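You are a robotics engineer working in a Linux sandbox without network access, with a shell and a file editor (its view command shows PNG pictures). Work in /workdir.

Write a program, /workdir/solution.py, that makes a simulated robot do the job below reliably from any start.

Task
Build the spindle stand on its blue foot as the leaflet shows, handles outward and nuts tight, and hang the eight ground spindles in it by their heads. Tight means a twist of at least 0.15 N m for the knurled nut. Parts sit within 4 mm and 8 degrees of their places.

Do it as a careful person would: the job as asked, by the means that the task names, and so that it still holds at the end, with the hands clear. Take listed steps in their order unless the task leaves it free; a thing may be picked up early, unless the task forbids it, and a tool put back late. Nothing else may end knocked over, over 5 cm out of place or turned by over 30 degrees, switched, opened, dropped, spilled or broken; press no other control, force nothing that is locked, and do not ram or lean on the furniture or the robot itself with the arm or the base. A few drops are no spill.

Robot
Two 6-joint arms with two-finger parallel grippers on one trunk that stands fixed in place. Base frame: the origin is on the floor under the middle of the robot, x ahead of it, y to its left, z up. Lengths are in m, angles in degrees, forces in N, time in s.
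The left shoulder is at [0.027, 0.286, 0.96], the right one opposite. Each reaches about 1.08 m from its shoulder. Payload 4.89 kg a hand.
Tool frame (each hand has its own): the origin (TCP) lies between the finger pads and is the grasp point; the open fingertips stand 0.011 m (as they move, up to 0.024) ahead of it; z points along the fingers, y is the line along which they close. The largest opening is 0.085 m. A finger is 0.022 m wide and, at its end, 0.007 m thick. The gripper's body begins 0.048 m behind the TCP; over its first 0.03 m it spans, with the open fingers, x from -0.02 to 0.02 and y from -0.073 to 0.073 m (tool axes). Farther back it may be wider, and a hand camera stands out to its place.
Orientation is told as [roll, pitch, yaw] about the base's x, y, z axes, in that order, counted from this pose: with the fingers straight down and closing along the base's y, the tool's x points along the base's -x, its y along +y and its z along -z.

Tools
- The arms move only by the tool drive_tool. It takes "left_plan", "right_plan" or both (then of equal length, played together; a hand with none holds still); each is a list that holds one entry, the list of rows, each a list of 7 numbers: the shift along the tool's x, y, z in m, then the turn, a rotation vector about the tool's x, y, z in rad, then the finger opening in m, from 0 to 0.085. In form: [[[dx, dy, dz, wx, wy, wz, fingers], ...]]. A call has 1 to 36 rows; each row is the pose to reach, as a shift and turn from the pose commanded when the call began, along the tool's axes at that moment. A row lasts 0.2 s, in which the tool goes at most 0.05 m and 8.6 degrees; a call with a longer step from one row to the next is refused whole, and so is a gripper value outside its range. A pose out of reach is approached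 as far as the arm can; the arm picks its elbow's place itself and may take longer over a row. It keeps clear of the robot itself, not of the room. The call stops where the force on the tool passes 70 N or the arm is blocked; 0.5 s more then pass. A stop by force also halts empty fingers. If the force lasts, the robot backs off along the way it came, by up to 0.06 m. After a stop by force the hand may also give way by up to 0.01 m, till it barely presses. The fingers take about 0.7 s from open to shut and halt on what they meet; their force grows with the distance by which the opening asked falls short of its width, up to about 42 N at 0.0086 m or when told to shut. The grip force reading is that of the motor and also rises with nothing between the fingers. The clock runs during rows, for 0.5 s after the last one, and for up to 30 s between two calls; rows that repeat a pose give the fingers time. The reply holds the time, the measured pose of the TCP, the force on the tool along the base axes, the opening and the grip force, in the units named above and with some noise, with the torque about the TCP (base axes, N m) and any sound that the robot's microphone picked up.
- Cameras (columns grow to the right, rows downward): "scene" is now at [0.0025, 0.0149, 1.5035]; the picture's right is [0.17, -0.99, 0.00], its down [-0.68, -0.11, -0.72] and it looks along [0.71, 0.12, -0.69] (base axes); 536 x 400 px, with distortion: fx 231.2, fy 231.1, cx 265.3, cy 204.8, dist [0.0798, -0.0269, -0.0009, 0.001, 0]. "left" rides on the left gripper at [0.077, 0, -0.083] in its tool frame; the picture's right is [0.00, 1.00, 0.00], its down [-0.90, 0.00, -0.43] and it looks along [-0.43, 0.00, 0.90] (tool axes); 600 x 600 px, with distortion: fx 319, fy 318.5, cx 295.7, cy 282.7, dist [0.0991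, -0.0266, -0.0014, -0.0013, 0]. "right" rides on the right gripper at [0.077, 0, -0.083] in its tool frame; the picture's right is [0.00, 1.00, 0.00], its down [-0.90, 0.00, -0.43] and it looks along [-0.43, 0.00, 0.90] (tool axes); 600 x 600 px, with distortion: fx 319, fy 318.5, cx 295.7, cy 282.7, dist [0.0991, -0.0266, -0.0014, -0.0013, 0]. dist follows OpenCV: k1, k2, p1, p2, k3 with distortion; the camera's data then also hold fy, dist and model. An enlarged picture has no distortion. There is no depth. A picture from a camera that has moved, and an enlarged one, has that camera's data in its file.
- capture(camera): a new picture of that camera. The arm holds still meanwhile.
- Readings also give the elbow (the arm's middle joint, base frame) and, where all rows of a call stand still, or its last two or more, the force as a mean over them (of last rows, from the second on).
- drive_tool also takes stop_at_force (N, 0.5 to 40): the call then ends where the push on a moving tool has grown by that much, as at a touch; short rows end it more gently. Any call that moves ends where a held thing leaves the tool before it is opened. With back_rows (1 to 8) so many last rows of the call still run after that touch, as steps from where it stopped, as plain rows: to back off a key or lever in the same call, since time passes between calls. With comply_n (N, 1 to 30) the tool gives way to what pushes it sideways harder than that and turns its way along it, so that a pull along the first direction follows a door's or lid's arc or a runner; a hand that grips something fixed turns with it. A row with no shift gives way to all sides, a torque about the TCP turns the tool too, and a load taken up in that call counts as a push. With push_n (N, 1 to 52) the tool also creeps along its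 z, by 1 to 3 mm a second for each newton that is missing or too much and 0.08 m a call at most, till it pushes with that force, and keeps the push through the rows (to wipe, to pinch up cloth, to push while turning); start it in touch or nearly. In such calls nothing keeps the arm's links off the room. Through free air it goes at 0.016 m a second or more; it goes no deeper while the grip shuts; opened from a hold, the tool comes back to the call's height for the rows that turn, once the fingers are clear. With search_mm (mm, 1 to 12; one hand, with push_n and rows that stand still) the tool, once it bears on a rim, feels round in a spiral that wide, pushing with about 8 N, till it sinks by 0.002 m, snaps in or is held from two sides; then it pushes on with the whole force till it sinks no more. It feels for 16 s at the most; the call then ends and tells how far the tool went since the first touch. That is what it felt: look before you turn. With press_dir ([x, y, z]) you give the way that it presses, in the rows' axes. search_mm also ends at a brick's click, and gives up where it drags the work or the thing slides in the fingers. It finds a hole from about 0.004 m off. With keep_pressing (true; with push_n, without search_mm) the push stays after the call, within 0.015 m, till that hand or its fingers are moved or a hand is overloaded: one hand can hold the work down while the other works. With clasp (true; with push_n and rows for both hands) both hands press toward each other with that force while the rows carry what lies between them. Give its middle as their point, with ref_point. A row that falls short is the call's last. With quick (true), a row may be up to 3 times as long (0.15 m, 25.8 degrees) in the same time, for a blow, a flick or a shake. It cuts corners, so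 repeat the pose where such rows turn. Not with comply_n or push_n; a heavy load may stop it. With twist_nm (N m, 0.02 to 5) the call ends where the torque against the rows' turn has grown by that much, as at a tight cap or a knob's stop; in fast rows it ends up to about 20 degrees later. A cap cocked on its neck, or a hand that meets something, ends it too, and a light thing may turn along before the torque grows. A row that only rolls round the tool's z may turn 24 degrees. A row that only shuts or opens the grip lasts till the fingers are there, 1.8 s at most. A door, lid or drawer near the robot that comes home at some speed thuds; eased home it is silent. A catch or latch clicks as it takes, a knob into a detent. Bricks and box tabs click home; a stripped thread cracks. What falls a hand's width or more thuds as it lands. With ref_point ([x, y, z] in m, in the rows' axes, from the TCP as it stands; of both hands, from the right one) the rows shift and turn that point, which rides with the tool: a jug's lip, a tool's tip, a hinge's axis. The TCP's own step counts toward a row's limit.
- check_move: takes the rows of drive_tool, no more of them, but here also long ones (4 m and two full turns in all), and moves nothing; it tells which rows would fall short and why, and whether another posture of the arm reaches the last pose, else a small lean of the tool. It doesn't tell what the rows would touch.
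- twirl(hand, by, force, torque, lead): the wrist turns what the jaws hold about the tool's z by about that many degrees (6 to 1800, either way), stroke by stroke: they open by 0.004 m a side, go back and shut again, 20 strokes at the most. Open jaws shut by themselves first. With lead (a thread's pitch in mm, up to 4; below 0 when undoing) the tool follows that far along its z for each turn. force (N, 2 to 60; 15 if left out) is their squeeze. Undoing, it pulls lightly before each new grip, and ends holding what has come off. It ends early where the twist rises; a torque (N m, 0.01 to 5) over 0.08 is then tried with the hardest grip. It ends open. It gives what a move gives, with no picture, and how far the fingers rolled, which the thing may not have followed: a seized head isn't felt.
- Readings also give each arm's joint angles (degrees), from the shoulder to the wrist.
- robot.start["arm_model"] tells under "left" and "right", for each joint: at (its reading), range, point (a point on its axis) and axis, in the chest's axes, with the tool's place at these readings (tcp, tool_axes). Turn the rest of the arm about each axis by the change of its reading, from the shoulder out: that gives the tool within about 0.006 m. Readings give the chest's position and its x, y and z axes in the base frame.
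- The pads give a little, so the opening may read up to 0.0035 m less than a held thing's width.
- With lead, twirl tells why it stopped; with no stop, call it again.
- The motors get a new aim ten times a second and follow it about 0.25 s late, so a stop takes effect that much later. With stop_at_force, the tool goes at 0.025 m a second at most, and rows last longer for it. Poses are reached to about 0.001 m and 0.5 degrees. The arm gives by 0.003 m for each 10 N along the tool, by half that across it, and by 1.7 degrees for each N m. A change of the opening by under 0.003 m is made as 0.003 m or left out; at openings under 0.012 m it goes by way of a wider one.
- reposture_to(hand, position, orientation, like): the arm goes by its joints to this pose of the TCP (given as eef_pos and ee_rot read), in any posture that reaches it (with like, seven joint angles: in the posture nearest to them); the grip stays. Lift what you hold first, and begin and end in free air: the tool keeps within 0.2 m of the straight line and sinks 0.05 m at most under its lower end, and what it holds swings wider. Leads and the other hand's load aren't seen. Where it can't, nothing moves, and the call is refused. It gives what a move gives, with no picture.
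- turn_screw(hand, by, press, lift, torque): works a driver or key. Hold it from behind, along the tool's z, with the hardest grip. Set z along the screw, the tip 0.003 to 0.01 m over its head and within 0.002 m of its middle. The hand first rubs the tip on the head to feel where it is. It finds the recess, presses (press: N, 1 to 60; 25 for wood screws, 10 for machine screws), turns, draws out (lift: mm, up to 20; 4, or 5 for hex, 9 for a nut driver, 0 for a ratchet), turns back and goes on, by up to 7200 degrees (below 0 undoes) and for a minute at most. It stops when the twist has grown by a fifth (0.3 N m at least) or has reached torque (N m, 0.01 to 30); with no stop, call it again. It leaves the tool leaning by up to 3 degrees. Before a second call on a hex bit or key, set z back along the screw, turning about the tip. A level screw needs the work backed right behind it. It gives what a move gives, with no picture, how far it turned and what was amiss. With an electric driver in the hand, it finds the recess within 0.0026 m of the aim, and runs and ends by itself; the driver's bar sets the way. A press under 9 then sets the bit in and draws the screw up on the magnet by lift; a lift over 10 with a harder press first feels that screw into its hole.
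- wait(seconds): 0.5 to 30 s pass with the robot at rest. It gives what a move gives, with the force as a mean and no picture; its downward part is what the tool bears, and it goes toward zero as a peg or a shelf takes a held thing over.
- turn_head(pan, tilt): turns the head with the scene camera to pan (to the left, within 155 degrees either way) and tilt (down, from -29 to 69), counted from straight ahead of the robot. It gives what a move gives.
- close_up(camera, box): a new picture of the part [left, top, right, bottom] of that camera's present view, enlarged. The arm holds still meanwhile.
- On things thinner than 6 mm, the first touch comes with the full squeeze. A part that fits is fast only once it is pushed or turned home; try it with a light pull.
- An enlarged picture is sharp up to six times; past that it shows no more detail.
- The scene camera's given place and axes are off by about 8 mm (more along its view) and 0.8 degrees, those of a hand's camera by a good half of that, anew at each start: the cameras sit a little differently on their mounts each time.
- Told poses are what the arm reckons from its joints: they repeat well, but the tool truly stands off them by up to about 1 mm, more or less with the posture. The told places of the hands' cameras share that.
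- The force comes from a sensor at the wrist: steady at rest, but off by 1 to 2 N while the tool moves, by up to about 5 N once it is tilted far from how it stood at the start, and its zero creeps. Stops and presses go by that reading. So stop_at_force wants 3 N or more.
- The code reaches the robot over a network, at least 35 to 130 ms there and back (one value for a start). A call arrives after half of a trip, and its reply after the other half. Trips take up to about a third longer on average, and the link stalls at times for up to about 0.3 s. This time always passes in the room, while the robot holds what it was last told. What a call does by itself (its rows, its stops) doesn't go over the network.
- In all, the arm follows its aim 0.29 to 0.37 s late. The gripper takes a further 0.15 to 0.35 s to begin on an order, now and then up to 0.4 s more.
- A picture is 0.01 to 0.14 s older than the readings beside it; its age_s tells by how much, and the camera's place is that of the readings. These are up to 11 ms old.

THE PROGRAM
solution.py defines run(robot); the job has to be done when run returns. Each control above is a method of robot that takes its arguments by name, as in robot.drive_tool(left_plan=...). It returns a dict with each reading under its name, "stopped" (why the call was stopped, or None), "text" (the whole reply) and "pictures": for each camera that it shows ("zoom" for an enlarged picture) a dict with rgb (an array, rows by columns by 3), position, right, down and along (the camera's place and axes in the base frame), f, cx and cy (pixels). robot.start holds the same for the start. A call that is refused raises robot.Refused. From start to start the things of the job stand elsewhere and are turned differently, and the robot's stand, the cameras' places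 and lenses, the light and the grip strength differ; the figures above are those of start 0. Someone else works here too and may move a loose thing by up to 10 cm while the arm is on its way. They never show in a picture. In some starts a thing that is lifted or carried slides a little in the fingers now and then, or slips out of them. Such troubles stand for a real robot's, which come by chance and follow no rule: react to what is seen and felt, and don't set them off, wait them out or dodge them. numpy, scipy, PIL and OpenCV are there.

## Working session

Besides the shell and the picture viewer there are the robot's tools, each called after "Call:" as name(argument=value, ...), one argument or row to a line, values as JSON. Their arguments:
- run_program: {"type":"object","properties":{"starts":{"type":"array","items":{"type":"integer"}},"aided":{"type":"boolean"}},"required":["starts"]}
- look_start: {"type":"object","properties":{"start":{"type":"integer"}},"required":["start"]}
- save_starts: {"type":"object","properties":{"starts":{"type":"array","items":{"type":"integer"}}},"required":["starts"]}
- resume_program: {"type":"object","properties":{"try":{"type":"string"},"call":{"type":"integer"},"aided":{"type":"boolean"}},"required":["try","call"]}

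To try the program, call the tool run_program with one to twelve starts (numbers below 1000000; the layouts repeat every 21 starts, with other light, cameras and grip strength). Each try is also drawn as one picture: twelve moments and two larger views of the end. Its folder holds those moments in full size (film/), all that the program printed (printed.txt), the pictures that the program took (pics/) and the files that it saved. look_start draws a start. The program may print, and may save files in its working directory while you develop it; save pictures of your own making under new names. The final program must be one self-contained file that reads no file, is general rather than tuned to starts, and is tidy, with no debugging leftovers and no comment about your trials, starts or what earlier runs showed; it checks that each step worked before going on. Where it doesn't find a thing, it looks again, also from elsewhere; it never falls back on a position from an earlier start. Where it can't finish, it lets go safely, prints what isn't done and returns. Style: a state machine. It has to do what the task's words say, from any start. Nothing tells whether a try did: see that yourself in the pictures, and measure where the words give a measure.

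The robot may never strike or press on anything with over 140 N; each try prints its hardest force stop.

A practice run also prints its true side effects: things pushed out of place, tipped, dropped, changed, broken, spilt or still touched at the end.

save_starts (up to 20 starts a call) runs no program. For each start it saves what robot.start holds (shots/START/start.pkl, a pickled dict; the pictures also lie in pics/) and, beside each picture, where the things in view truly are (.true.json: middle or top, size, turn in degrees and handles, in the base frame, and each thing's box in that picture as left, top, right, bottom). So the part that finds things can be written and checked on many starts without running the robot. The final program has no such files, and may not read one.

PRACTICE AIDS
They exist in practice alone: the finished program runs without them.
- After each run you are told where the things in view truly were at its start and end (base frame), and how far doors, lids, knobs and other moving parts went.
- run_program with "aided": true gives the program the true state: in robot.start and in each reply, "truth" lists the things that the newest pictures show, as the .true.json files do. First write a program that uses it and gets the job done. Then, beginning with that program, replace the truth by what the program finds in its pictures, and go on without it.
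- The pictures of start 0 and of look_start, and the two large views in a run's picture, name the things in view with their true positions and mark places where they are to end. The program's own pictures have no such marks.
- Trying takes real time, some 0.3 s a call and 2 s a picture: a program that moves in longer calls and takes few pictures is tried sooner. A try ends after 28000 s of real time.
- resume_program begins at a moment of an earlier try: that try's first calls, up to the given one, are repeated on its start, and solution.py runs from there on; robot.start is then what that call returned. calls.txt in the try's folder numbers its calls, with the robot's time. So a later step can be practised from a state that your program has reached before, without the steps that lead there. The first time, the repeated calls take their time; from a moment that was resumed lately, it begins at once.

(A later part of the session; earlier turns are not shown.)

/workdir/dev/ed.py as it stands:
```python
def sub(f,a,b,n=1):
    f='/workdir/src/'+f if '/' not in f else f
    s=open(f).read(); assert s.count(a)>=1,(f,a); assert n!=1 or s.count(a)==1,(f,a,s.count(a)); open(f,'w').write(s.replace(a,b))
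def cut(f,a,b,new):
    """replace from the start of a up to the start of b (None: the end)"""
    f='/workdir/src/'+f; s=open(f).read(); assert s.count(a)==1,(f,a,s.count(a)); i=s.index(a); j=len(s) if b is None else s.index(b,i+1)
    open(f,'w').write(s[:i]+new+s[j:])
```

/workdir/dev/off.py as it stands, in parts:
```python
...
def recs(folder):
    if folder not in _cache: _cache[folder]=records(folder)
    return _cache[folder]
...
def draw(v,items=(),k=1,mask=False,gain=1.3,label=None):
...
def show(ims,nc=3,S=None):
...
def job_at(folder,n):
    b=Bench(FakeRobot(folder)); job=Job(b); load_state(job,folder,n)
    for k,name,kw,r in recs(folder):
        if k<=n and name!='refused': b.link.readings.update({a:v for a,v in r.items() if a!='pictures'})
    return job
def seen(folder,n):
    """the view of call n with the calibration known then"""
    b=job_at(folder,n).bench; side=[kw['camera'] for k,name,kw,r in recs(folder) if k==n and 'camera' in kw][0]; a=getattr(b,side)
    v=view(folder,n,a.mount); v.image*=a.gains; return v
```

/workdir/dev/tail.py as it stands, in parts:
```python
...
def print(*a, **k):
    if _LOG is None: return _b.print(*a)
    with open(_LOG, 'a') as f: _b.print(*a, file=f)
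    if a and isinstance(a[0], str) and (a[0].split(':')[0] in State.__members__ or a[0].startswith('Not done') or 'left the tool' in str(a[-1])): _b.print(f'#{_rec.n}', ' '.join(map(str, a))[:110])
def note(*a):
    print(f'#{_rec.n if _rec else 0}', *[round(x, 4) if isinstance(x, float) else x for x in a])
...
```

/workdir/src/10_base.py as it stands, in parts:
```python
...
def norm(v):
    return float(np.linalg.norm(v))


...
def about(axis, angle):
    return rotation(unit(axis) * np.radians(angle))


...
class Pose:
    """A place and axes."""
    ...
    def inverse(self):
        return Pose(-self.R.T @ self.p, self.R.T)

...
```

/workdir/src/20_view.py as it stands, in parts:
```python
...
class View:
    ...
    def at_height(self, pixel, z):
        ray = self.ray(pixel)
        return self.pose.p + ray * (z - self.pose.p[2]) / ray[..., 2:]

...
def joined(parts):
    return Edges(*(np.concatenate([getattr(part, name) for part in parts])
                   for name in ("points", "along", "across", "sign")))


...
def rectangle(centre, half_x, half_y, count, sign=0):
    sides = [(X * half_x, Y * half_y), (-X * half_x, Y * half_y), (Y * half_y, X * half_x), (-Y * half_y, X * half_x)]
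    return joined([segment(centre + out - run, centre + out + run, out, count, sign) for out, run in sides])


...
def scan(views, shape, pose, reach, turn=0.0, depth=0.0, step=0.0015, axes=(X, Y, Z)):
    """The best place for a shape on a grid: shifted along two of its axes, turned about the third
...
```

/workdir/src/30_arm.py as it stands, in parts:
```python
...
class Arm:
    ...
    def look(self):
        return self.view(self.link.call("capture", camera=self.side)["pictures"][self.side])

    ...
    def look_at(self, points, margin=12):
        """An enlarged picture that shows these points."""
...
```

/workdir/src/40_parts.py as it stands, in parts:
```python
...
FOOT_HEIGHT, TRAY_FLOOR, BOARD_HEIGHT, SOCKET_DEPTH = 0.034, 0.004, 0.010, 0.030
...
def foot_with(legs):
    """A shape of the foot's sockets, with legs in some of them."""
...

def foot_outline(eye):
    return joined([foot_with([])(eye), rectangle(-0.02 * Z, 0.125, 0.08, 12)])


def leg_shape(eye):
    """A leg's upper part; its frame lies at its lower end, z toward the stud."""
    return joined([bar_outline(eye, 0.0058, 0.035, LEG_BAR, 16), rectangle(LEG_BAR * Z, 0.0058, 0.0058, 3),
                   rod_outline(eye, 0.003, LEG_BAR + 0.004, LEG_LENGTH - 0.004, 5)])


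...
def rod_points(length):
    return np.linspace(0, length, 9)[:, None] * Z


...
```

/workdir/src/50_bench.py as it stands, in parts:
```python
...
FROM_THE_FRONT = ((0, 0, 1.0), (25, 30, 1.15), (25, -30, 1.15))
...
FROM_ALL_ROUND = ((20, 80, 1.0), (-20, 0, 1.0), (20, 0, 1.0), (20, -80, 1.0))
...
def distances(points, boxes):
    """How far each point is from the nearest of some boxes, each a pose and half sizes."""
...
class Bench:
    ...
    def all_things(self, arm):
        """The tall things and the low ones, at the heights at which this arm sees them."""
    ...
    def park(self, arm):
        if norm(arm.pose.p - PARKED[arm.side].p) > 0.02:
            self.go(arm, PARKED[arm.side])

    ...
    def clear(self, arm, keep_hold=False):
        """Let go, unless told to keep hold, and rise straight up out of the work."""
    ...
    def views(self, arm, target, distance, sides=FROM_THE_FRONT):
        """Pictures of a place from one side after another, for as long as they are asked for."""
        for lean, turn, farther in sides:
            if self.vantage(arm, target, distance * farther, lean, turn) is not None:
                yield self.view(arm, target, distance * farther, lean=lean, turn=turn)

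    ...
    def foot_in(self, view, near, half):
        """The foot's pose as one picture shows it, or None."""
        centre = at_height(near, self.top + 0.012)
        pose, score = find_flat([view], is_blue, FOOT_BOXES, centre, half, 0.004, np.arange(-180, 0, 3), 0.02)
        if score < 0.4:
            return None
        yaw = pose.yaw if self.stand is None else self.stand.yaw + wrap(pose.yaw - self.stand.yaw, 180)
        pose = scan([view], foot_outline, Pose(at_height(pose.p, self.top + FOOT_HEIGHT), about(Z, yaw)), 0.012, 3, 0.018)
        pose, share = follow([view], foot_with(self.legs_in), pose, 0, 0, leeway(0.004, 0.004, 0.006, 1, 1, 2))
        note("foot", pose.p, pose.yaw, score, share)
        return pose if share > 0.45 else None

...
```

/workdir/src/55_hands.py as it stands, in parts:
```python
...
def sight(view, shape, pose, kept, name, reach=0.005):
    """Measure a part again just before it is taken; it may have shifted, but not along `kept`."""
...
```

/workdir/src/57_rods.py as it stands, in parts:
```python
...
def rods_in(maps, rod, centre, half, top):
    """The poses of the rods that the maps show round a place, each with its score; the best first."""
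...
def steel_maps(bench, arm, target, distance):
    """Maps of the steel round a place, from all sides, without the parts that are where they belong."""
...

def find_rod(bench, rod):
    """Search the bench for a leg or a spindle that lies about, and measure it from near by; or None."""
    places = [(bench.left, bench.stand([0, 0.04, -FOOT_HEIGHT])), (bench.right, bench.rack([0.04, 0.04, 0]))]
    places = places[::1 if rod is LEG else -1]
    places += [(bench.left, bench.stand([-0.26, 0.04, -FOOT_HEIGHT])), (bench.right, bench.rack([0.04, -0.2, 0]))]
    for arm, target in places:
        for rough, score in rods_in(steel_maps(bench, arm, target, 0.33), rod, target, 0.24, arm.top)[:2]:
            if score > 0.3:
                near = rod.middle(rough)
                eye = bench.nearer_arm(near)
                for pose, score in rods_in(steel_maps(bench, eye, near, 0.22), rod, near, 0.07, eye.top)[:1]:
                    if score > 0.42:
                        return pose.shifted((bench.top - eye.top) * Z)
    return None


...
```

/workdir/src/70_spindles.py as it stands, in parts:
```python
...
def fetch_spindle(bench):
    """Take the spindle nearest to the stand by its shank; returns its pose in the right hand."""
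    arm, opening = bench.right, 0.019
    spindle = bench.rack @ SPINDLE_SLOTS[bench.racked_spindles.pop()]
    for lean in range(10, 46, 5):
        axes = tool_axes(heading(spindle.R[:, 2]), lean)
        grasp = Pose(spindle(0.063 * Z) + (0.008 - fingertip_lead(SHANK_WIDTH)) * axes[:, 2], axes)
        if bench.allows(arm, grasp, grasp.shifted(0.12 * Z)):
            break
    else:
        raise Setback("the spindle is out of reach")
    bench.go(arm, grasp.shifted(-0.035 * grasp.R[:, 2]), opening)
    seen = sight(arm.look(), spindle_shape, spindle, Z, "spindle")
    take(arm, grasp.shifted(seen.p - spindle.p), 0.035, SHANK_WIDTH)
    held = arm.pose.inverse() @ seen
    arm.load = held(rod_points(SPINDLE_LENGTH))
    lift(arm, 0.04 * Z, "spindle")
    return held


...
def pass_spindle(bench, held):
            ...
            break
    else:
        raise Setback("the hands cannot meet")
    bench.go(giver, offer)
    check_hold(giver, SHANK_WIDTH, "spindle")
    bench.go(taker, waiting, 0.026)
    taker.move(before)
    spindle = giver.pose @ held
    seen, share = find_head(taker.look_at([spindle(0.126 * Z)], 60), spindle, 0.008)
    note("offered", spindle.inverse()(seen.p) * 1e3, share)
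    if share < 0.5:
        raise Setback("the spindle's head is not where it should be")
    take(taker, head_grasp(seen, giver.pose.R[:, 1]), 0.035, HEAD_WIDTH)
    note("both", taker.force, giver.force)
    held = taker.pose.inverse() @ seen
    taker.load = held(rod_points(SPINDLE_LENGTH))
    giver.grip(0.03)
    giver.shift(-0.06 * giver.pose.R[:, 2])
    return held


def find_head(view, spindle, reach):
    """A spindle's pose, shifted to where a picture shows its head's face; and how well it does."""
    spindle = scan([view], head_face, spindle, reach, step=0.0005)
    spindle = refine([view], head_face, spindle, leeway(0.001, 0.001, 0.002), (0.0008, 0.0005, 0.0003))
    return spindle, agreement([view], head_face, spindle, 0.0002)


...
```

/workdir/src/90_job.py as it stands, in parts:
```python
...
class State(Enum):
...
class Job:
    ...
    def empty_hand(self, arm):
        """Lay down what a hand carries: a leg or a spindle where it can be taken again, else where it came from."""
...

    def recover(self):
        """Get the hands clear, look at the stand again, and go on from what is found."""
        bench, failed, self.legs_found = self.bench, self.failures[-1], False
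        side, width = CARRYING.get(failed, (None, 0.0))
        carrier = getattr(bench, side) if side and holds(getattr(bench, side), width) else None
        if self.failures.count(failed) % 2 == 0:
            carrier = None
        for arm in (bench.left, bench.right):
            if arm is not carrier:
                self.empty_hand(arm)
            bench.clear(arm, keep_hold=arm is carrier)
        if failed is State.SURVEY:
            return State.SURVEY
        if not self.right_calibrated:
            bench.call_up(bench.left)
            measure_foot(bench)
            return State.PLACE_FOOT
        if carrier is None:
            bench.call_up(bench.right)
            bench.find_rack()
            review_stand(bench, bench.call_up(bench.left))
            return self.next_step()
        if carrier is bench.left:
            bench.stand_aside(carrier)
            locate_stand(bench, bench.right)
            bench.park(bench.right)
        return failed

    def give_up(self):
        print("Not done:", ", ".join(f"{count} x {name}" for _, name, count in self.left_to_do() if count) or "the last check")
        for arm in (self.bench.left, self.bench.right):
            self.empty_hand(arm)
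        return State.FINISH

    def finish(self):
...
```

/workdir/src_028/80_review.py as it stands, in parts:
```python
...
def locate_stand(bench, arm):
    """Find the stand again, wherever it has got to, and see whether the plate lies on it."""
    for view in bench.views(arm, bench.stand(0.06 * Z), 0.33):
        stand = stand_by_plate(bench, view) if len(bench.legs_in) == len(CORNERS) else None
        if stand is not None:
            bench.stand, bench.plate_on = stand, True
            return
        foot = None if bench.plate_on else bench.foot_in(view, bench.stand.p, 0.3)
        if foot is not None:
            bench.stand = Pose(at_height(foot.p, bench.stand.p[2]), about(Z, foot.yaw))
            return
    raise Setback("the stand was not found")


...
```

```bash
cd /workdir && grep -h "offered" runs/02[4-9]_start*/log.txt | awk '{print $NF}' | sort -n | head -12 | tr '\n' ' '; echo; grep -h offered runs/02[4-9]_start*/log.txt | wc -l;  grep -H "offered" runs/02[4-9]_start*/log.txt | tr -d '[]' | awk '{if ($3*$3+$4*$4>9 || $NF<0.75) print}'; grep -v -E "hangs|nut on stud|rack by|^#[0-9]+ rack" runs/029_start74/log.txt | awk '/^== #3[0-9][0-9]/{p=1} p' | cut -c1-200 | head -150
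```

```text
0.475 0.525 0.525 0.75 0.775 0.8 0.8 0.8 0.825 0.825 0.85 0.85 
156
runs/024_start30/log.txt:#553 offered  2.6104  3.4758 -0.9396 0.925
runs/024_start30/log.txt:#587 offered -0.3791  3.5756 -1.0865 0.925
runs/024_start30/log.txt:#731 offered -1.074   3.5525 -0.6683 0.9
runs/024_start35/log.txt:#496 offered -1.5959  3.3497 -0.2515 0.8
runs/024_start35/log.txt:#531 offered -1.7992  2.8477 -0.7994 0.85
runs/024_start35/log.txt:#567 offered -1.4013  2.7711 -0.3024 0.775
runs/024_start35/log.txt:#743 offered -1.0146  3.8727 -0.8486 0.875
runs/024_start36/log.txt:#565 offered  0.1632  3.4026 -0.7674 0.95
runs/024_start36/log.txt:#634 offered  0.1123  3.2568 -0.5249 0.95
runs/024_start36/log.txt:#670 offered  0.2934  3.241  -0.4318 0.95
runs/024_start38/log.txt:#659 offered  1.222  -2.91   -0.6813 0.95
runs/025_start42/log.txt:#637 offered -0.3023  3.3672 -0.2173 0.8
runs/025_start46/log.txt:#466 offered -0.3299 -3.1035 -0.4062 0.85
runs/025_start58/log.txt:#540 offered  1.229   3.1813 -0.2666 0.925
runs/025_start58/log.txt:#646 offered  1.4596  3.2658 -0.5441 1.0
runs/025_start58/log.txt:#684 offered  1.3113  3.1197 -0.6657 0.975
runs/025_start58/log.txt:#719 offered  1.1573  2.9184 -0.5028 0.925
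runs/028_start10/log.txt:#435 offered -0.5571  3.7131 -0.5422 0.95
runs/028_start10/log.txt:#507 offered -0.4575  4.1934 -0.357  0.925
runs/028_start10/log.txt:#652 offered -0.3924  3.6964 -0.671  0.975
runs/028_start9/log.txt:#584 offered  4.6478  1.7076 -0.1291 0.975
runs/029_start68/log.txt:#564 offered  7.0573  0.1133 -1.1289 0.925
runs/029_start68/log.txt:#656 offered  2.7923  1.8244 -1.1244 0.975
runs/029_start71/log.txt:#362 offered  4.5779  8.1038 -0.1911 0.525
runs/029_start74/log.txt:#551 offered 3.4576 0.0588 0.0283 1.0
runs/029_start74/log.txt:#781 offered  2.5698 -4.9757 -0.3588 0.475
runs/029_start74/log.txt:#859 offered  2.9843  1.0007 -0.6735 1.0
runs/029_start74/log.txt:#898 offered  3.5022 -5.4244 -0.428  0.525
== #305 FETCH_SPINDLE t=469 real=587 cpu=32
#312 slots [0.6495 0.655  0.6906 0.6987 0.6804 0.6856 0.6979 0.6986]
#315 spindle close [ 1.2538 -1.5959  0.    ] 0.7593
== #319 PASS_SPINDLE t=488 real=618 cpu=33
#325 offered [ 1.8077 -0.2573 -0.8388] 0.975
#328 both [-0.9 -1.9  2.9] [-0.8  2.3 -2.2]
== #330 HANG_SPINDLE t=505 real=645 cpu=33
#333 hole [0.2729 0.6244 0.    ] 0.9583
#333 spindle in hand [-0.5348  1.4537 -0.8566] 0.9697 tip [ 1.0261 -0.4792  0.0037] 1.0
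#338 down False [ 0.1177  0.1994 -9.3746] [ 0.1 -0.8  0.4]
#339 hung [   0.2177   -0.0006 -112.8746] [-0.6 -0.5  1.1]
== #342 FETCH_SPINDLE t=525 real=691 cpu=34
#350 slots [0.566  0.596  0.608  0.6158 0.6516 0.6418 0.6436 0.    ]
#353 spindle close [ 1.8607 -1.7286  0.    ] 0.7963
== #358 PASS_SPINDLE t=546 real=724 cpu=34
#364 offered [ 1.3042 -0.6038 -0.1637] 0.95
#368 both [-0.8 -2.2  2.6] [-0.6  2.1 -1.1]
#370 ARMED {'side': 'left', 'rows': 16}
== #370 HANG_SPINDLE t=564 real=751 cpu=35
#372 INJECTED left [0.7628 0.2975 1.0703]
HANG_SPINDLE: injected drop
== #373 RECOVER t=571 real=763 cpu=35
#385 stand by yellow 0.8732 [0.7394 0.2793 0.8783] -89.6921 0.7174
#389 review [0, 1, 2, 3] True [-1, 1] [] [] [0]
== #389 FETCH_SPINDLE t=592 real=794 cpu=37
#393 slots [0.6622 0.7396 0.7636 0.7657 0.7827 0.7603 0.     0.    ]
== #393 PICK_UP_SPINDLE t=598 real=803 cpu=37
#407 spindles [(array([0.981 , 0.1888, 0.7859]), array([-0.2418, -0.7836,  0.5723]), np.float64(0.34)), (array([ 0.6703, -0.1147,  0.8053]), array([-0.6529, -0.0767, -0.7535]), np.float64(0.22)), (arr
#412 spindles [(array([1.0269, 0.2054, 0.8349]), array([ 0.793 ,  0.4596, -0.4   ]), np.float64(0.83)), (array([0.9813, 0.1973, 0.8655]), array([ 0.7721,  0.542 , -0.3318]), np.float64(0.75))]
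#412 move rod left [-0.0149  0.      0.0446] [ 0.2252 -0.4125 -0.8827] [0.858  0.0838 0.7856] [ 0.342   0.0005 -0.9397]
#419 width 0.0
PICK_UP_SPINDLE: the fingers could not take hold
== #421 RECOVER t=654 real=885 cpu=50
#432 stand by yellow 0.873 [0.7394 0.2791 0.8783] -89.6957 0.7681
#436 review [0, 1, 2, 3] True [-1, 1] [] [] [0]
== #436 FETCH_SPINDLE t=680 real=919 cpu=52
#443 slots [ 0.5851  0.6256  0.6383  0.6691  0.6985  0.6578  0.0003 -0.0001]
#446 spindle close [ 0.1068 -1.6722  0.    ] 0.8519
== #453 PASS_SPINDLE t=702 real=950 cpu=52
#459 offered [ 0.6797 -0.2924  0.9272] 0.975
#463 both [ 0.  -2.   2.2] [-2.5  2.1 -0.9]
== #465 HANG_SPINDLE t=720 real=981 cpu=53
#468 hole [0.566  0.5283 0.    ] 1.0
#468 spindle in hand [-0.6705  1.5064 -0.1989] 1.0 tip [ 0.2995 -1.2018 -0.0058] 1.0
#473 down False [-0.1936  0.0437 -8.4743] [-0.3 -0.6  0.1]
#474 hung [  -0.5456   -0.1572 -110.5742] [-0.6 -0.3  2.4]
#477 ARMED {'side': 'right', 'rows': 9}
== #477 FETCH_SPINDLE t=739 real=1017 cpu=53
#485 slots [ 0.5884  0.6001  0.6428  0.652   0.6526  0.     -0.     -0.    ]
#488 spindle close [-0.294  -1.6357  0.    ] 0.7963
== #494 PASS_SPINDLE t=762 real=1046 cpu=54
#496 INJECTED right [ 0.8453 -0.0019  0.8296]
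PASS_SPINDLE: injected drop
== #497 RECOVER t=766 real=1052 cpu=54
#507 stand by yellow 0.8686 [0.7395 0.2792 0.8783] -89.6909 0.7121
#511 review [0, 1, 2, 3] True [-1, 1] [] [] [0, 1]
== #511 FETCH_SPINDLE t=788 real=1078 cpu=55
#515 slots [ 0.6506  0.7275  0.7399  0.7329 -0.0002 -0.0022 -0.0232  0.    ]
== #515 PICK_UP_SPINDLE t=795 real=1085 cpu=56
#529 spindles [(array([0.8562, 0.0149, 0.7778]), array([0.9037, 0.427 , 0.0314]), np.float64(0.79)), (array([0.7598, 0.1572, 0.8974]), array([-0.2522, -0.905 ,  0.3426]), np.float64(0.25)), (array([0.
#540 spindles [(array([0.8562, 0.0148, 0.7781]), array([0.905 , 0.4245, 0.0288]), np.float64(0.89)), (array([ 0.8506, -0.0447,  0.8585]), array([-0.7747,  0.0251, -0.6318]), np.float64(0.18))]
#540 lying spindle [-0.0156  0.      0.0672] [ 0.1828  0.0858 -0.9794]
== #545 PASS_SPINDLE t=849 real=1155 cpu=64
#551 offered [3.4576 0.0588 0.0283] 1.0
#554 both [-1.6 -2.6  2.9] [-1.   2.  -1.3]
== #556 HANG_SPINDLE t=865 real=1177 cpu=64
#559 hole [2.2172 1.4799 0.    ] 0.5417
HANG_SPINDLE: the stand is no longer where it was
== #559 RECOVER t=869 real=1184 cpu=65
#566 stand by yellow 0.789 [0.7382 0.2786 0.8783] -89.9426 0.8561
== #568 HANG_SPINDLE t=887 real=1209 cpu=66
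#571 hole [3.692  0.1168 0.    ] 0.5417
HANG_SPINDLE: the stand is no longer where it was
== #571 RECOVER t=893 real=1218 cpu=66
#576 set down [-0.3234  0.7883 -5.149 ] [-1.1 -1.6 -0.3]
#592 stand by yellow 0.842 [0.7394 0.2793 0.8783] -89.5803 0.7424
#596 review [0, 1, 2, 3] True [-1, 1] [] [] [0, 1]
== #596 FETCH_SPINDLE t=940 real=1267 cpu=69
#603 slots [0.6027 0.6452 0.6623 0.6704 0.5729 0.     0.     0.    ]
== #603 PICK_UP_SPINDLE t=949 real=1277 cpu=69
#617 spindles [(array([0.7622, 0.173 , 0.8943]), array([ 0.2882,  0.8831, -0.3702]), np.float64(0.28)), (array([0.6637, 0.1157, 0.8647]), array([-0.1918,  0.8429, -0.5026]), np.float64(0.2)), (array([
#631 spindles [(array([0.7616, 0.2165, 0.8908]), array([-0.0014, -0.9952,  0.0975]), np.float64(0.66)), (array([1.0269, 0.254 , 0.7947]), array([ 0.6752, -0.0929, -0.7318]), np.float64(0.47)), (array(
#642 spindles [(array([0.7613, 0.216 , 0.8908]), array([ 0.0017, -0.996 ,  0.0892]), np.float64(0.74))]
#642 lying spindle [-0.0239  0.      0.07  ] [ 0.5001 -0.0764 -0.8626]
== #650 PASS_SPINDLE t=1030 real=1366 cpu=84
#656 offered [ 2.3908  0.5414 -0.4389] 1.0
#659 both [-1.  -0.6  2.1] [-1.1 -0.2 -0.7]
#661 ARMED {'side': 'left', 'rows': 13}
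== #661 HANG_SPINDLE t=1050 real=1388 cpu=85
#663 INJECTED left [0.7623 0.2626 1.079 ]
HANG_SPINDLE: injected drop
== #664 RECOVER t=1057 real=1397 cpu=85
#675 stand by yellow 0.8374 [0.7399 0.2795 0.8783] -89.701 0.7121
#679 review [0, 1, 2, 3] True [-1, 1] [] [] [0, 1]
== #679 FETCH_SPINDLE t=1076 real=1415 cpu=87
#683 slots [ 0.6724  0.7378  0.7913  0.798   0.6091  0.      0.0001 -0.    ]
#686 spindle close [ 4.1792 -0.0649  0.    ] 0.4074
FETCH_SPINDLE: the spindle is no longer where it was
== #686 RECOVER t=1086 real=1424 cpu=87
#697 stand by yellow 0.8408 [0.7396 0.2792 0.8783] -89.7144 0.7273
#701 review [0, 1, 2, 3] True [-1, 1] [] [] [0, 1]
== #701 FETCH_SPINDLE t=1109 real=1445 cpu=88
#708 slots [ 0.6113  0.6329  0.6797  0.6775  0.5675  0.      0.     -0.0014]
== #708 PICK_UP_SPINDLE t=1118 real=1453 cpu=89
#722 spindles [(array([0.9743, 0.1538, 0.8187]), array([-0.1518, -0.7384,  0.6571]), np.float64(0.25)), (array([0.6154, 0.1204, 0.7446]), array([0.0007, 0.9975, 0.0709]), np.float64(0.24)), (array([ 0
#736 spindles [(array([1.0249, 0.2543, 0.7961]), array([ 0.6743, -0.089 , -0.733 ]), np.float64(0.5)), (array([0.7281, 0.3217, 0.8902]), array([-0.4587,  0.8836,  0.0936]), np.float64(0.48)), (array([
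#741 spindles [(array([1.0491, 0.2788, 0.7562]), array([ 0.7576, -0.0666, -0.6494]), np.float64(0.68)), (array([1.0797, 0.2342, 0.7637]), array([ 0.7848,  0.0387, -0.6185]), np.float64(0.53))]
#741 move rod left [-0.0138  0.      0.0041] [ 0.1606 -0.8538 -0.4951] [0.818  0.0855 0.7844] [ 0.5     0.0007 -0.866 ]
#745 width 0.0
PICK_UP_SPINDLE: the fingers could not take hold
== #747 RECOVER t=1198 real=1673 cpu=114
#759 stand by yellow 0.847 [0.7398 0.2794 0.8783] -89.7382 0.75
#763 review [0, 1, 2, 3] True [-1, 1] [] [] [0, 1]
== #763 FETCH_SPINDLE t=1228 real=1709 cpu=116
#767 slots [0.6495 0.7529 0.7802 0.8019 0.6107 0.     0.     0.    ]
#770 spindle close [ 4.7106 -0.4476  0.    ] 0.5741
== #775 PASS_SPINDLE t=1246 real=1724 cpu=116
#781 offered [ 2.5698 -4.9757 -0.3588] 0.475
PASS_SPINDLE: the spindle's head is not where it should be
== #781 RECOVER t=1254 real=1734 cpu=117
#785 set down [ 0.4  0.1 -0.2] [ 0.6 -0.7  2.4]
#797 stand by yellow 0.8459 [0.7395 0.2795 0.8783] -89.7318 0.7121
#801 review [0, 1, 2, 3] True [-1, 1] [] [] [0, 1]
== #801 FETCH_SPINDLE t=1295 real=1771 cpu=119
#805 slots [0.6302 0.6833 0.7462 0.7701 0.605  0.     0.     0.    ]
== #805 PICK_UP_SPINDLE t=1302 real=1776 cpu=119
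#819 spindles [(array([0.6627, 0.1213, 0.8628]), array([-0.203 ,  0.8395, -0.504 ]), np.float64(0.21)), (array([0.6132, 0.1457, 0.736 ]), array([-0.0018, -0.9994,  0.0343]), np.float64(0.19)), (array(
#833 spindles [(array([0.7286, 0.3207, 0.8901]), array([-0.4567,  0.8841,  0.0986]), np.float64(0.48)), (array([0.9567, 0.3222, 0.7882]), array([ 0.7603,  0.0207, -0.6492]), np.float64(0.3)), (array([
#845 spindles [(array([0.7285, 0.3216, 0.8903]), array([-0.4573,  0.884 ,  0.0975]), np.float64(0.63))]
#845 lying spindle [-0.0239  0.      0.07  ] [ 0.4053  0.3047 -0.8619]
== #853 PASS_SPINDLE t=1384 real=1855 cpu=133
#859 offered [ 2.9843  1.0007 -0.6735] 1.0
#863 both [-1.1 -1.3  2.1] [-1.6  0.5  0.1]
== #865 HANG_SPINDLE t=1404 real=1873 cpu=134
#868 hole [0.4678 0.1872 0.    ] 0.9583
#868 spindle in hand [ 0.0261  1.9907 -0.9539] 1.0 tip [ 0.7202 -0.7487  0.0001] 1.0
#873 down False [-0.3161 -0.0247 -8.7245] [-0.9 -0.4  0. ]
#874 hung [  -0.1161   -0.2247 -112.6245] [-1.2 -0.2  1.3]
== #877 FETCH_SPINDLE t=1424 real=1896 cpu=134
#885 slots [ 0.5963  0.6413  0.6484  0.6813  0.5538  0.      0.     -0.0013]
#888 spindle close [ 5.0277 -1.8949  0.    ] 0.5185
== #892 PASS_SPINDLE t=1443 real=1911 cpu=134
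#898 offered [ 3.5022 -5.4244 -0.428 ] 0.525
#901 width 0.0081
PASS_SPINDLE: the fingers could not take hold
```

```bash
cd /workdir && awk '/^== #4[0-9][0-9]/{p=1} /^== #5/{p=0} p' runs/029_start69/log.txt | cut -c1-160 | head -50; cat > dev/l1.py <<'E'
exec(open('dev/off.py').read())
ims=[]
for f,a,b in (('029_start69',418,427),('029_start73',268,277)):
  for k,name,kw,r in recs(f):
    if a<=k<=b and name=='capture':
        v=seen(f,k); job=job_at(f,k)
        ims.append(draw(v,[(foot_with(job.bench.legs_in),job.bench.stand)],label=k))
show(ims,3,500)
E
python3 dev/l1.py
```

```text
== #408 RECOVER t=680 real=900 cpu=66
#415 rack [ 0.704 -0.084  0.749] -2.0 0.7539
#420 stand by yellow 0.1196 [0.5039 0.2253 0.879 ] -105.7099 0.0926
#420 foot [0.692  0.1887 0.7879] -87.9712 0.8835 0.3209
#423 stand by yellow 0.1899 [0.6948 0.383  0.879 ] -66.2014 0.1986
#423 foot [0.7012 0.1795 0.7881] -93.2048 0.848 0.4189
#426 stand by yellow 0.1118 [0.5338 0.3679 0.879 ] -139.2851 0.1157
#426 foot [0.7107 0.1994 0.7827] -90.4293 0.8479 0.2905
RECOVER: the stand was not found
== #426 RECOVER t=710 real=943 cpu=71
#431 rack [ 0.704 -0.084  0.749] -2.0 0.7559
#436 stand by yellow 0.1187 [0.5132 0.2545 0.879 ] -108.8245 0.1157
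#436 foot [0.6921 0.188  0.792 ] -87.9551 0.8837 0.3209
#439 stand by yellow 0.189 [0.6951 0.3833 0.879 ] -66.3835 0.3028
#439 foot [0.7059 0.1813 0.7858] -90.7184 0.8468 0.2399
#442 stand by yellow 0.1131 [0.5523 0.3838 0.879 ] -139.4323 0.0
#442 foot [0.7084 0.2001 0.7834] -89.9885 0.8417 0.2534
RECOVER: the stand was not found
== #442 RECOVER t=732 real=973 cpu=76
#447 rack [ 0.704 -0.084  0.749] -2.0 0.7578
#452 stand by yellow 0.1165 [0.4984 0.2144 0.879 ] -108.7913 0.0
#452 foot [0.692  0.1885 0.7896] -87.9996 0.884 0.3277
#455 stand by yellow 0.1881 [0.6954 0.383  0.879 ] -66.27 0.3239
#455 foot [0.705  0.1817 0.7873] -90.6601 0.8444 0.277
#458 stand by yellow 0.1123 [0.5542 0.3857 0.879 ] -139.4391 0.0694
#458 foot [0.7103 0.1986 0.7812] -90.4245 0.8415 0.2804
RECOVER: the stand was not found
== #458 RECOVER t=754 real=1002 cpu=81
#463 rack [ 0.704 -0.084  0.749] -2.0 0.755
#468 stand by yellow 0.1177 [0.5072 0.2431 0.879 ] -108.2347 0.0694
#468 foot [0.6928 0.1898 0.793 ] -87.894 0.8828 0.3446
#471 stand by yellow 0.1872 [0.6938 0.3823 0.879 ] -66.1674 0.2908
#471 foot [0.7028 0.1803 0.7901] -91.9196 0.8451 0.2466
#474 stand by yellow 0.1147 [0.5301 0.3654 0.879 ] -139.4693 0.0231
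#474 foot [0.7103 0.1992 0.7823] -90.4114 0.8514 0.2703
RECOVER: the stand was not found
== #474 RECOVER t=776 real=1033 cpu=85
#479 rack [ 0.704 -0.084  0.749] -2.0 0.7572
#484 stand by yellow 0.1186 [0.5054 0.2358 0.879 ] -109.5323 0.0
#484 foot [0.7076 0.194  0.7719] -90.044 0.8859 0.7128
#484 review [0, 1, 2, 3] False [] [] [] []
== #484 FETCH_PLATE t=789 real=1050 cpu=87
#493   fit plate_shape [0.8164 0.531  0.7771] 93.5935 0.1824 0.7633
#493 pinch [-0.068  0.064 -0.006] 45 0.018 90 [ 0.7036  0.0436 -0.7093]
#496 plate close [0.1268 0.1204 0.3831] 0.9846
#499 tipped 0.0059 [ 1.4 -1.1 -2.7] [-0.12  0.11  0.14]
#501 lifted 0.0059 [ 1.6 -1.1 -2.5] [-0.14  0.14  0.13]
```

View /workdir/pics/m.png

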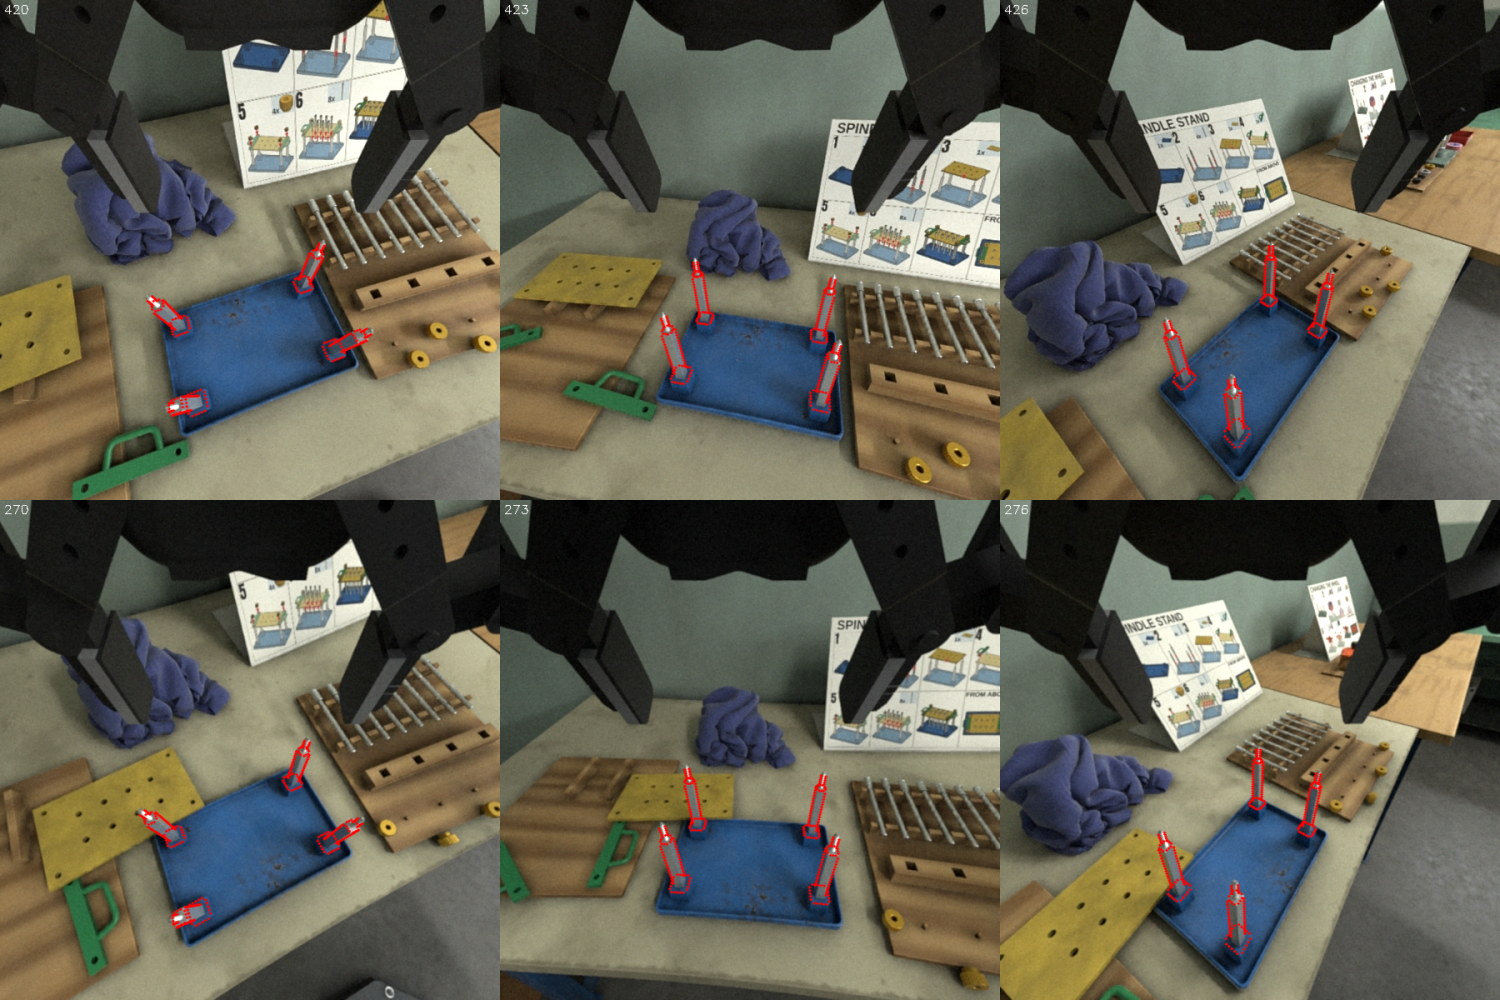

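```bash
cd /workdir && python3 - <<'E'
exec(open('dev/ed.py').read())
cut('40_parts.py','def foot_outline(eye):','def leg_shape','''def foot_outline(legs):
    """A shape of the foot's rim and sockets, with legs in some of them."""
    return lambda eye: joined([foot_with(legs)(eye), rectangle(-0.02 * Z, 0.125, 0.08, 12)])


''')
sub('50_bench.py','''        pose = scan([view], foot_outline, Pose(at_height(pose.p, self.top + FOOT_HEIGHT), about(Z, yaw)), 0.012, 3, 0.018)
''','''        pose = Pose(at_height(pose.p, self.top + FOOT_HEIGHT), about(Z, yaw))
        pose = scan([view], foot_outline(self.legs_in), pose, 0.012, 3, 0.0 if self.legs_in else 0.018)
''')
sub('80_review.py','bench.views(arm, bench.stand(0.06 * Z), 0.33):','bench.views(arm, bench.stand(0.06 * Z), 0.33, FROM_THE_FRONT + FROM_ALL_ROUND):')
sub('90_job.py','''        for arm in (bench.left, bench.right):
            if arm is not carrier:
                self.empty_hand(arm)
            bench.clear(arm, keep_hold=arm is carrier)
''','''        self.free_hands(carrier)
''')
sub('90_job.py','''    def recover(self):
''','''    def free_hands(self, carrier=None):
        """Raise both hands out of the work, an open one first and out of the way; only the carrier keeps its part."""
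        first, second = sorted((self.bench.left, self.bench.right), key=lambda arm: arm.opening == 0)
        for arm in (first, second):
            if arm is not carrier:
                self.empty_hand(arm)
            self.bench.clear(arm, keep_hold=arm is carrier)
            if arm is first and second.opening == 0 and norm(first.pose.p - second.pose.p) < 0.35:
                self.bench.park(first)

    def recover(self):
''')
sub('90_job.py','''        for arm in (self.bench.left, self.bench.right):
            self.empty_hand(arm)
        return State.FINISH
''','''        self.free_hands()
        return State.FINISH
''')
sub('70_spindles.py','''    seen, share = find_head(taker.look_at([spindle(0.126 * Z)], 60), spindle, 0.008)
    note("offered", spindle.inverse()(seen.p) * 1e3, share)
    if share < 0.5:
''','''    view = taker.look_at([spindle(0.126 * Z)], 60)
    seen, share = find_head(view, spindle, 0.008)
    if share < 0.7:
        seen, share = find_head(view, spindle, 0.018, 0.012)
    note("offered", spindle.inverse()(seen.p) * 1e3, share)
    if share < 0.62:
''')
sub('70_spindles.py','def find_head(view, spindle, reach):','def find_head(view, spindle, reach, depth=0.0):')
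sub('70_spindles.py','scan([view], head_face, spindle, reach, step=0.0005)','scan([view], head_face, spindle, reach, 0, depth, 0.0005)')
sub('70_spindles.py','sight(arm.look(), spindle_shape, spindle, Z, "spindle")','sight(arm.look(), spindle_shape, spindle, Z, "spindle", 0.009)')
sub('57_rods.py','''def find_rod(bench, rod):
''','''def resting_rods(bench, arm, rod, target, distance, half):
    """The rods that an arm's camera finds round a place, as far as they rest on something; each with its score."""
    found = rods_in(steel_maps(bench, arm, target, distance), rod, target, half, arm.top)
    return [(pose, score) for pose, score in found if pose(rod_points(rod.length))[:, 2].min() > arm.top - 0.012
            and distances(pose(rod_points(rod.length)), bench.all_things(arm)).min() < 0.025]


def find_rod(bench, rod):
''')
sub('57_rods.py','rods_in(steel_maps(bench, arm, target, 0.33), rod, target, 0.24, arm.top)[:2]','resting_rods(bench, arm, rod, target, 0.33, 0.24)[:2]')
sub('57_rods.py','rods_in(steel_maps(bench, eye, near, 0.22), rod, near, 0.07, eye.top)[:1]','resting_rods(bench, eye, rod, near, 0.22, 0.07)[:1]')
E
cat > dev/l1.py <<'E'
exec(open('dev/off.py').read())
for f,a,b in (('029_start69',418,427),('029_start73',268,277)):
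  for k,name,kw,r in recs(f):
    if a<=k<=b and name=='capture':
        v=seen(f,k); b_=job_at(f,k).bench; print(b_.stand.p); b_.foot_in(v,b_.stand.p,0.3)
ims=[]
for f,n in (('029_start71',362),('029_start74',781),('029_start74',898),('029_start74',551)):
    job=job_at(f,n); v=seen(f,n); sp=job.bench.right.pose@job.held
    t=time.time(); s,sh=find_head(v,sp,0.018,0.012); print(f,n,sp.inverse()(s.p)*1e3,sh,time.time()-t)
    ims.append(draw(v,[(head_face,sp),(head_face,s)],label=n))
show(ims,4,450)
E
python3 dev/l1.py
```

```text
[0.7078 0.1942 0.773 ]
#0 foot [0.7076 0.1943 0.7747] -90.1562 0.8835 0.7399
[0.7078 0.1942 0.773 ]
#0 foot [0.7071 0.1937 0.7736] -90.1355 0.848 0.6824
[0.7078 0.1942 0.773 ]
#0 foot [0.7074 0.194  0.7734] -90.0571 0.8479 0.6959
[0.6571 0.1387 0.7725]
#0 foot [0.6571 0.139  0.7738] -89.9626 0.8963 0.6655
[0.6571 0.1387 0.7725]
#0 foot [0.6578 0.1385 0.7713] -89.8432 0.8755 0.6926
[0.6571 0.1387 0.7725]
#0 foot [0.6562 0.1389 0.7719] -89.8915 0.8517 0.6892
029_start71 362 [ 3.9782 14.3929 11.5062] 0.525 0.4629652500152588
029_start74 781 [14.0571 10.2802  6.843 ] 0.42857142857142855 0.4765055179595947
029_start74 898 [14.4349  5.6962 -1.5919] 0.5135135135135135 0.48299384117126465
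029_start74 551 [3.4576 0.0588 0.0283] 1.0 0.4920387268066406
```

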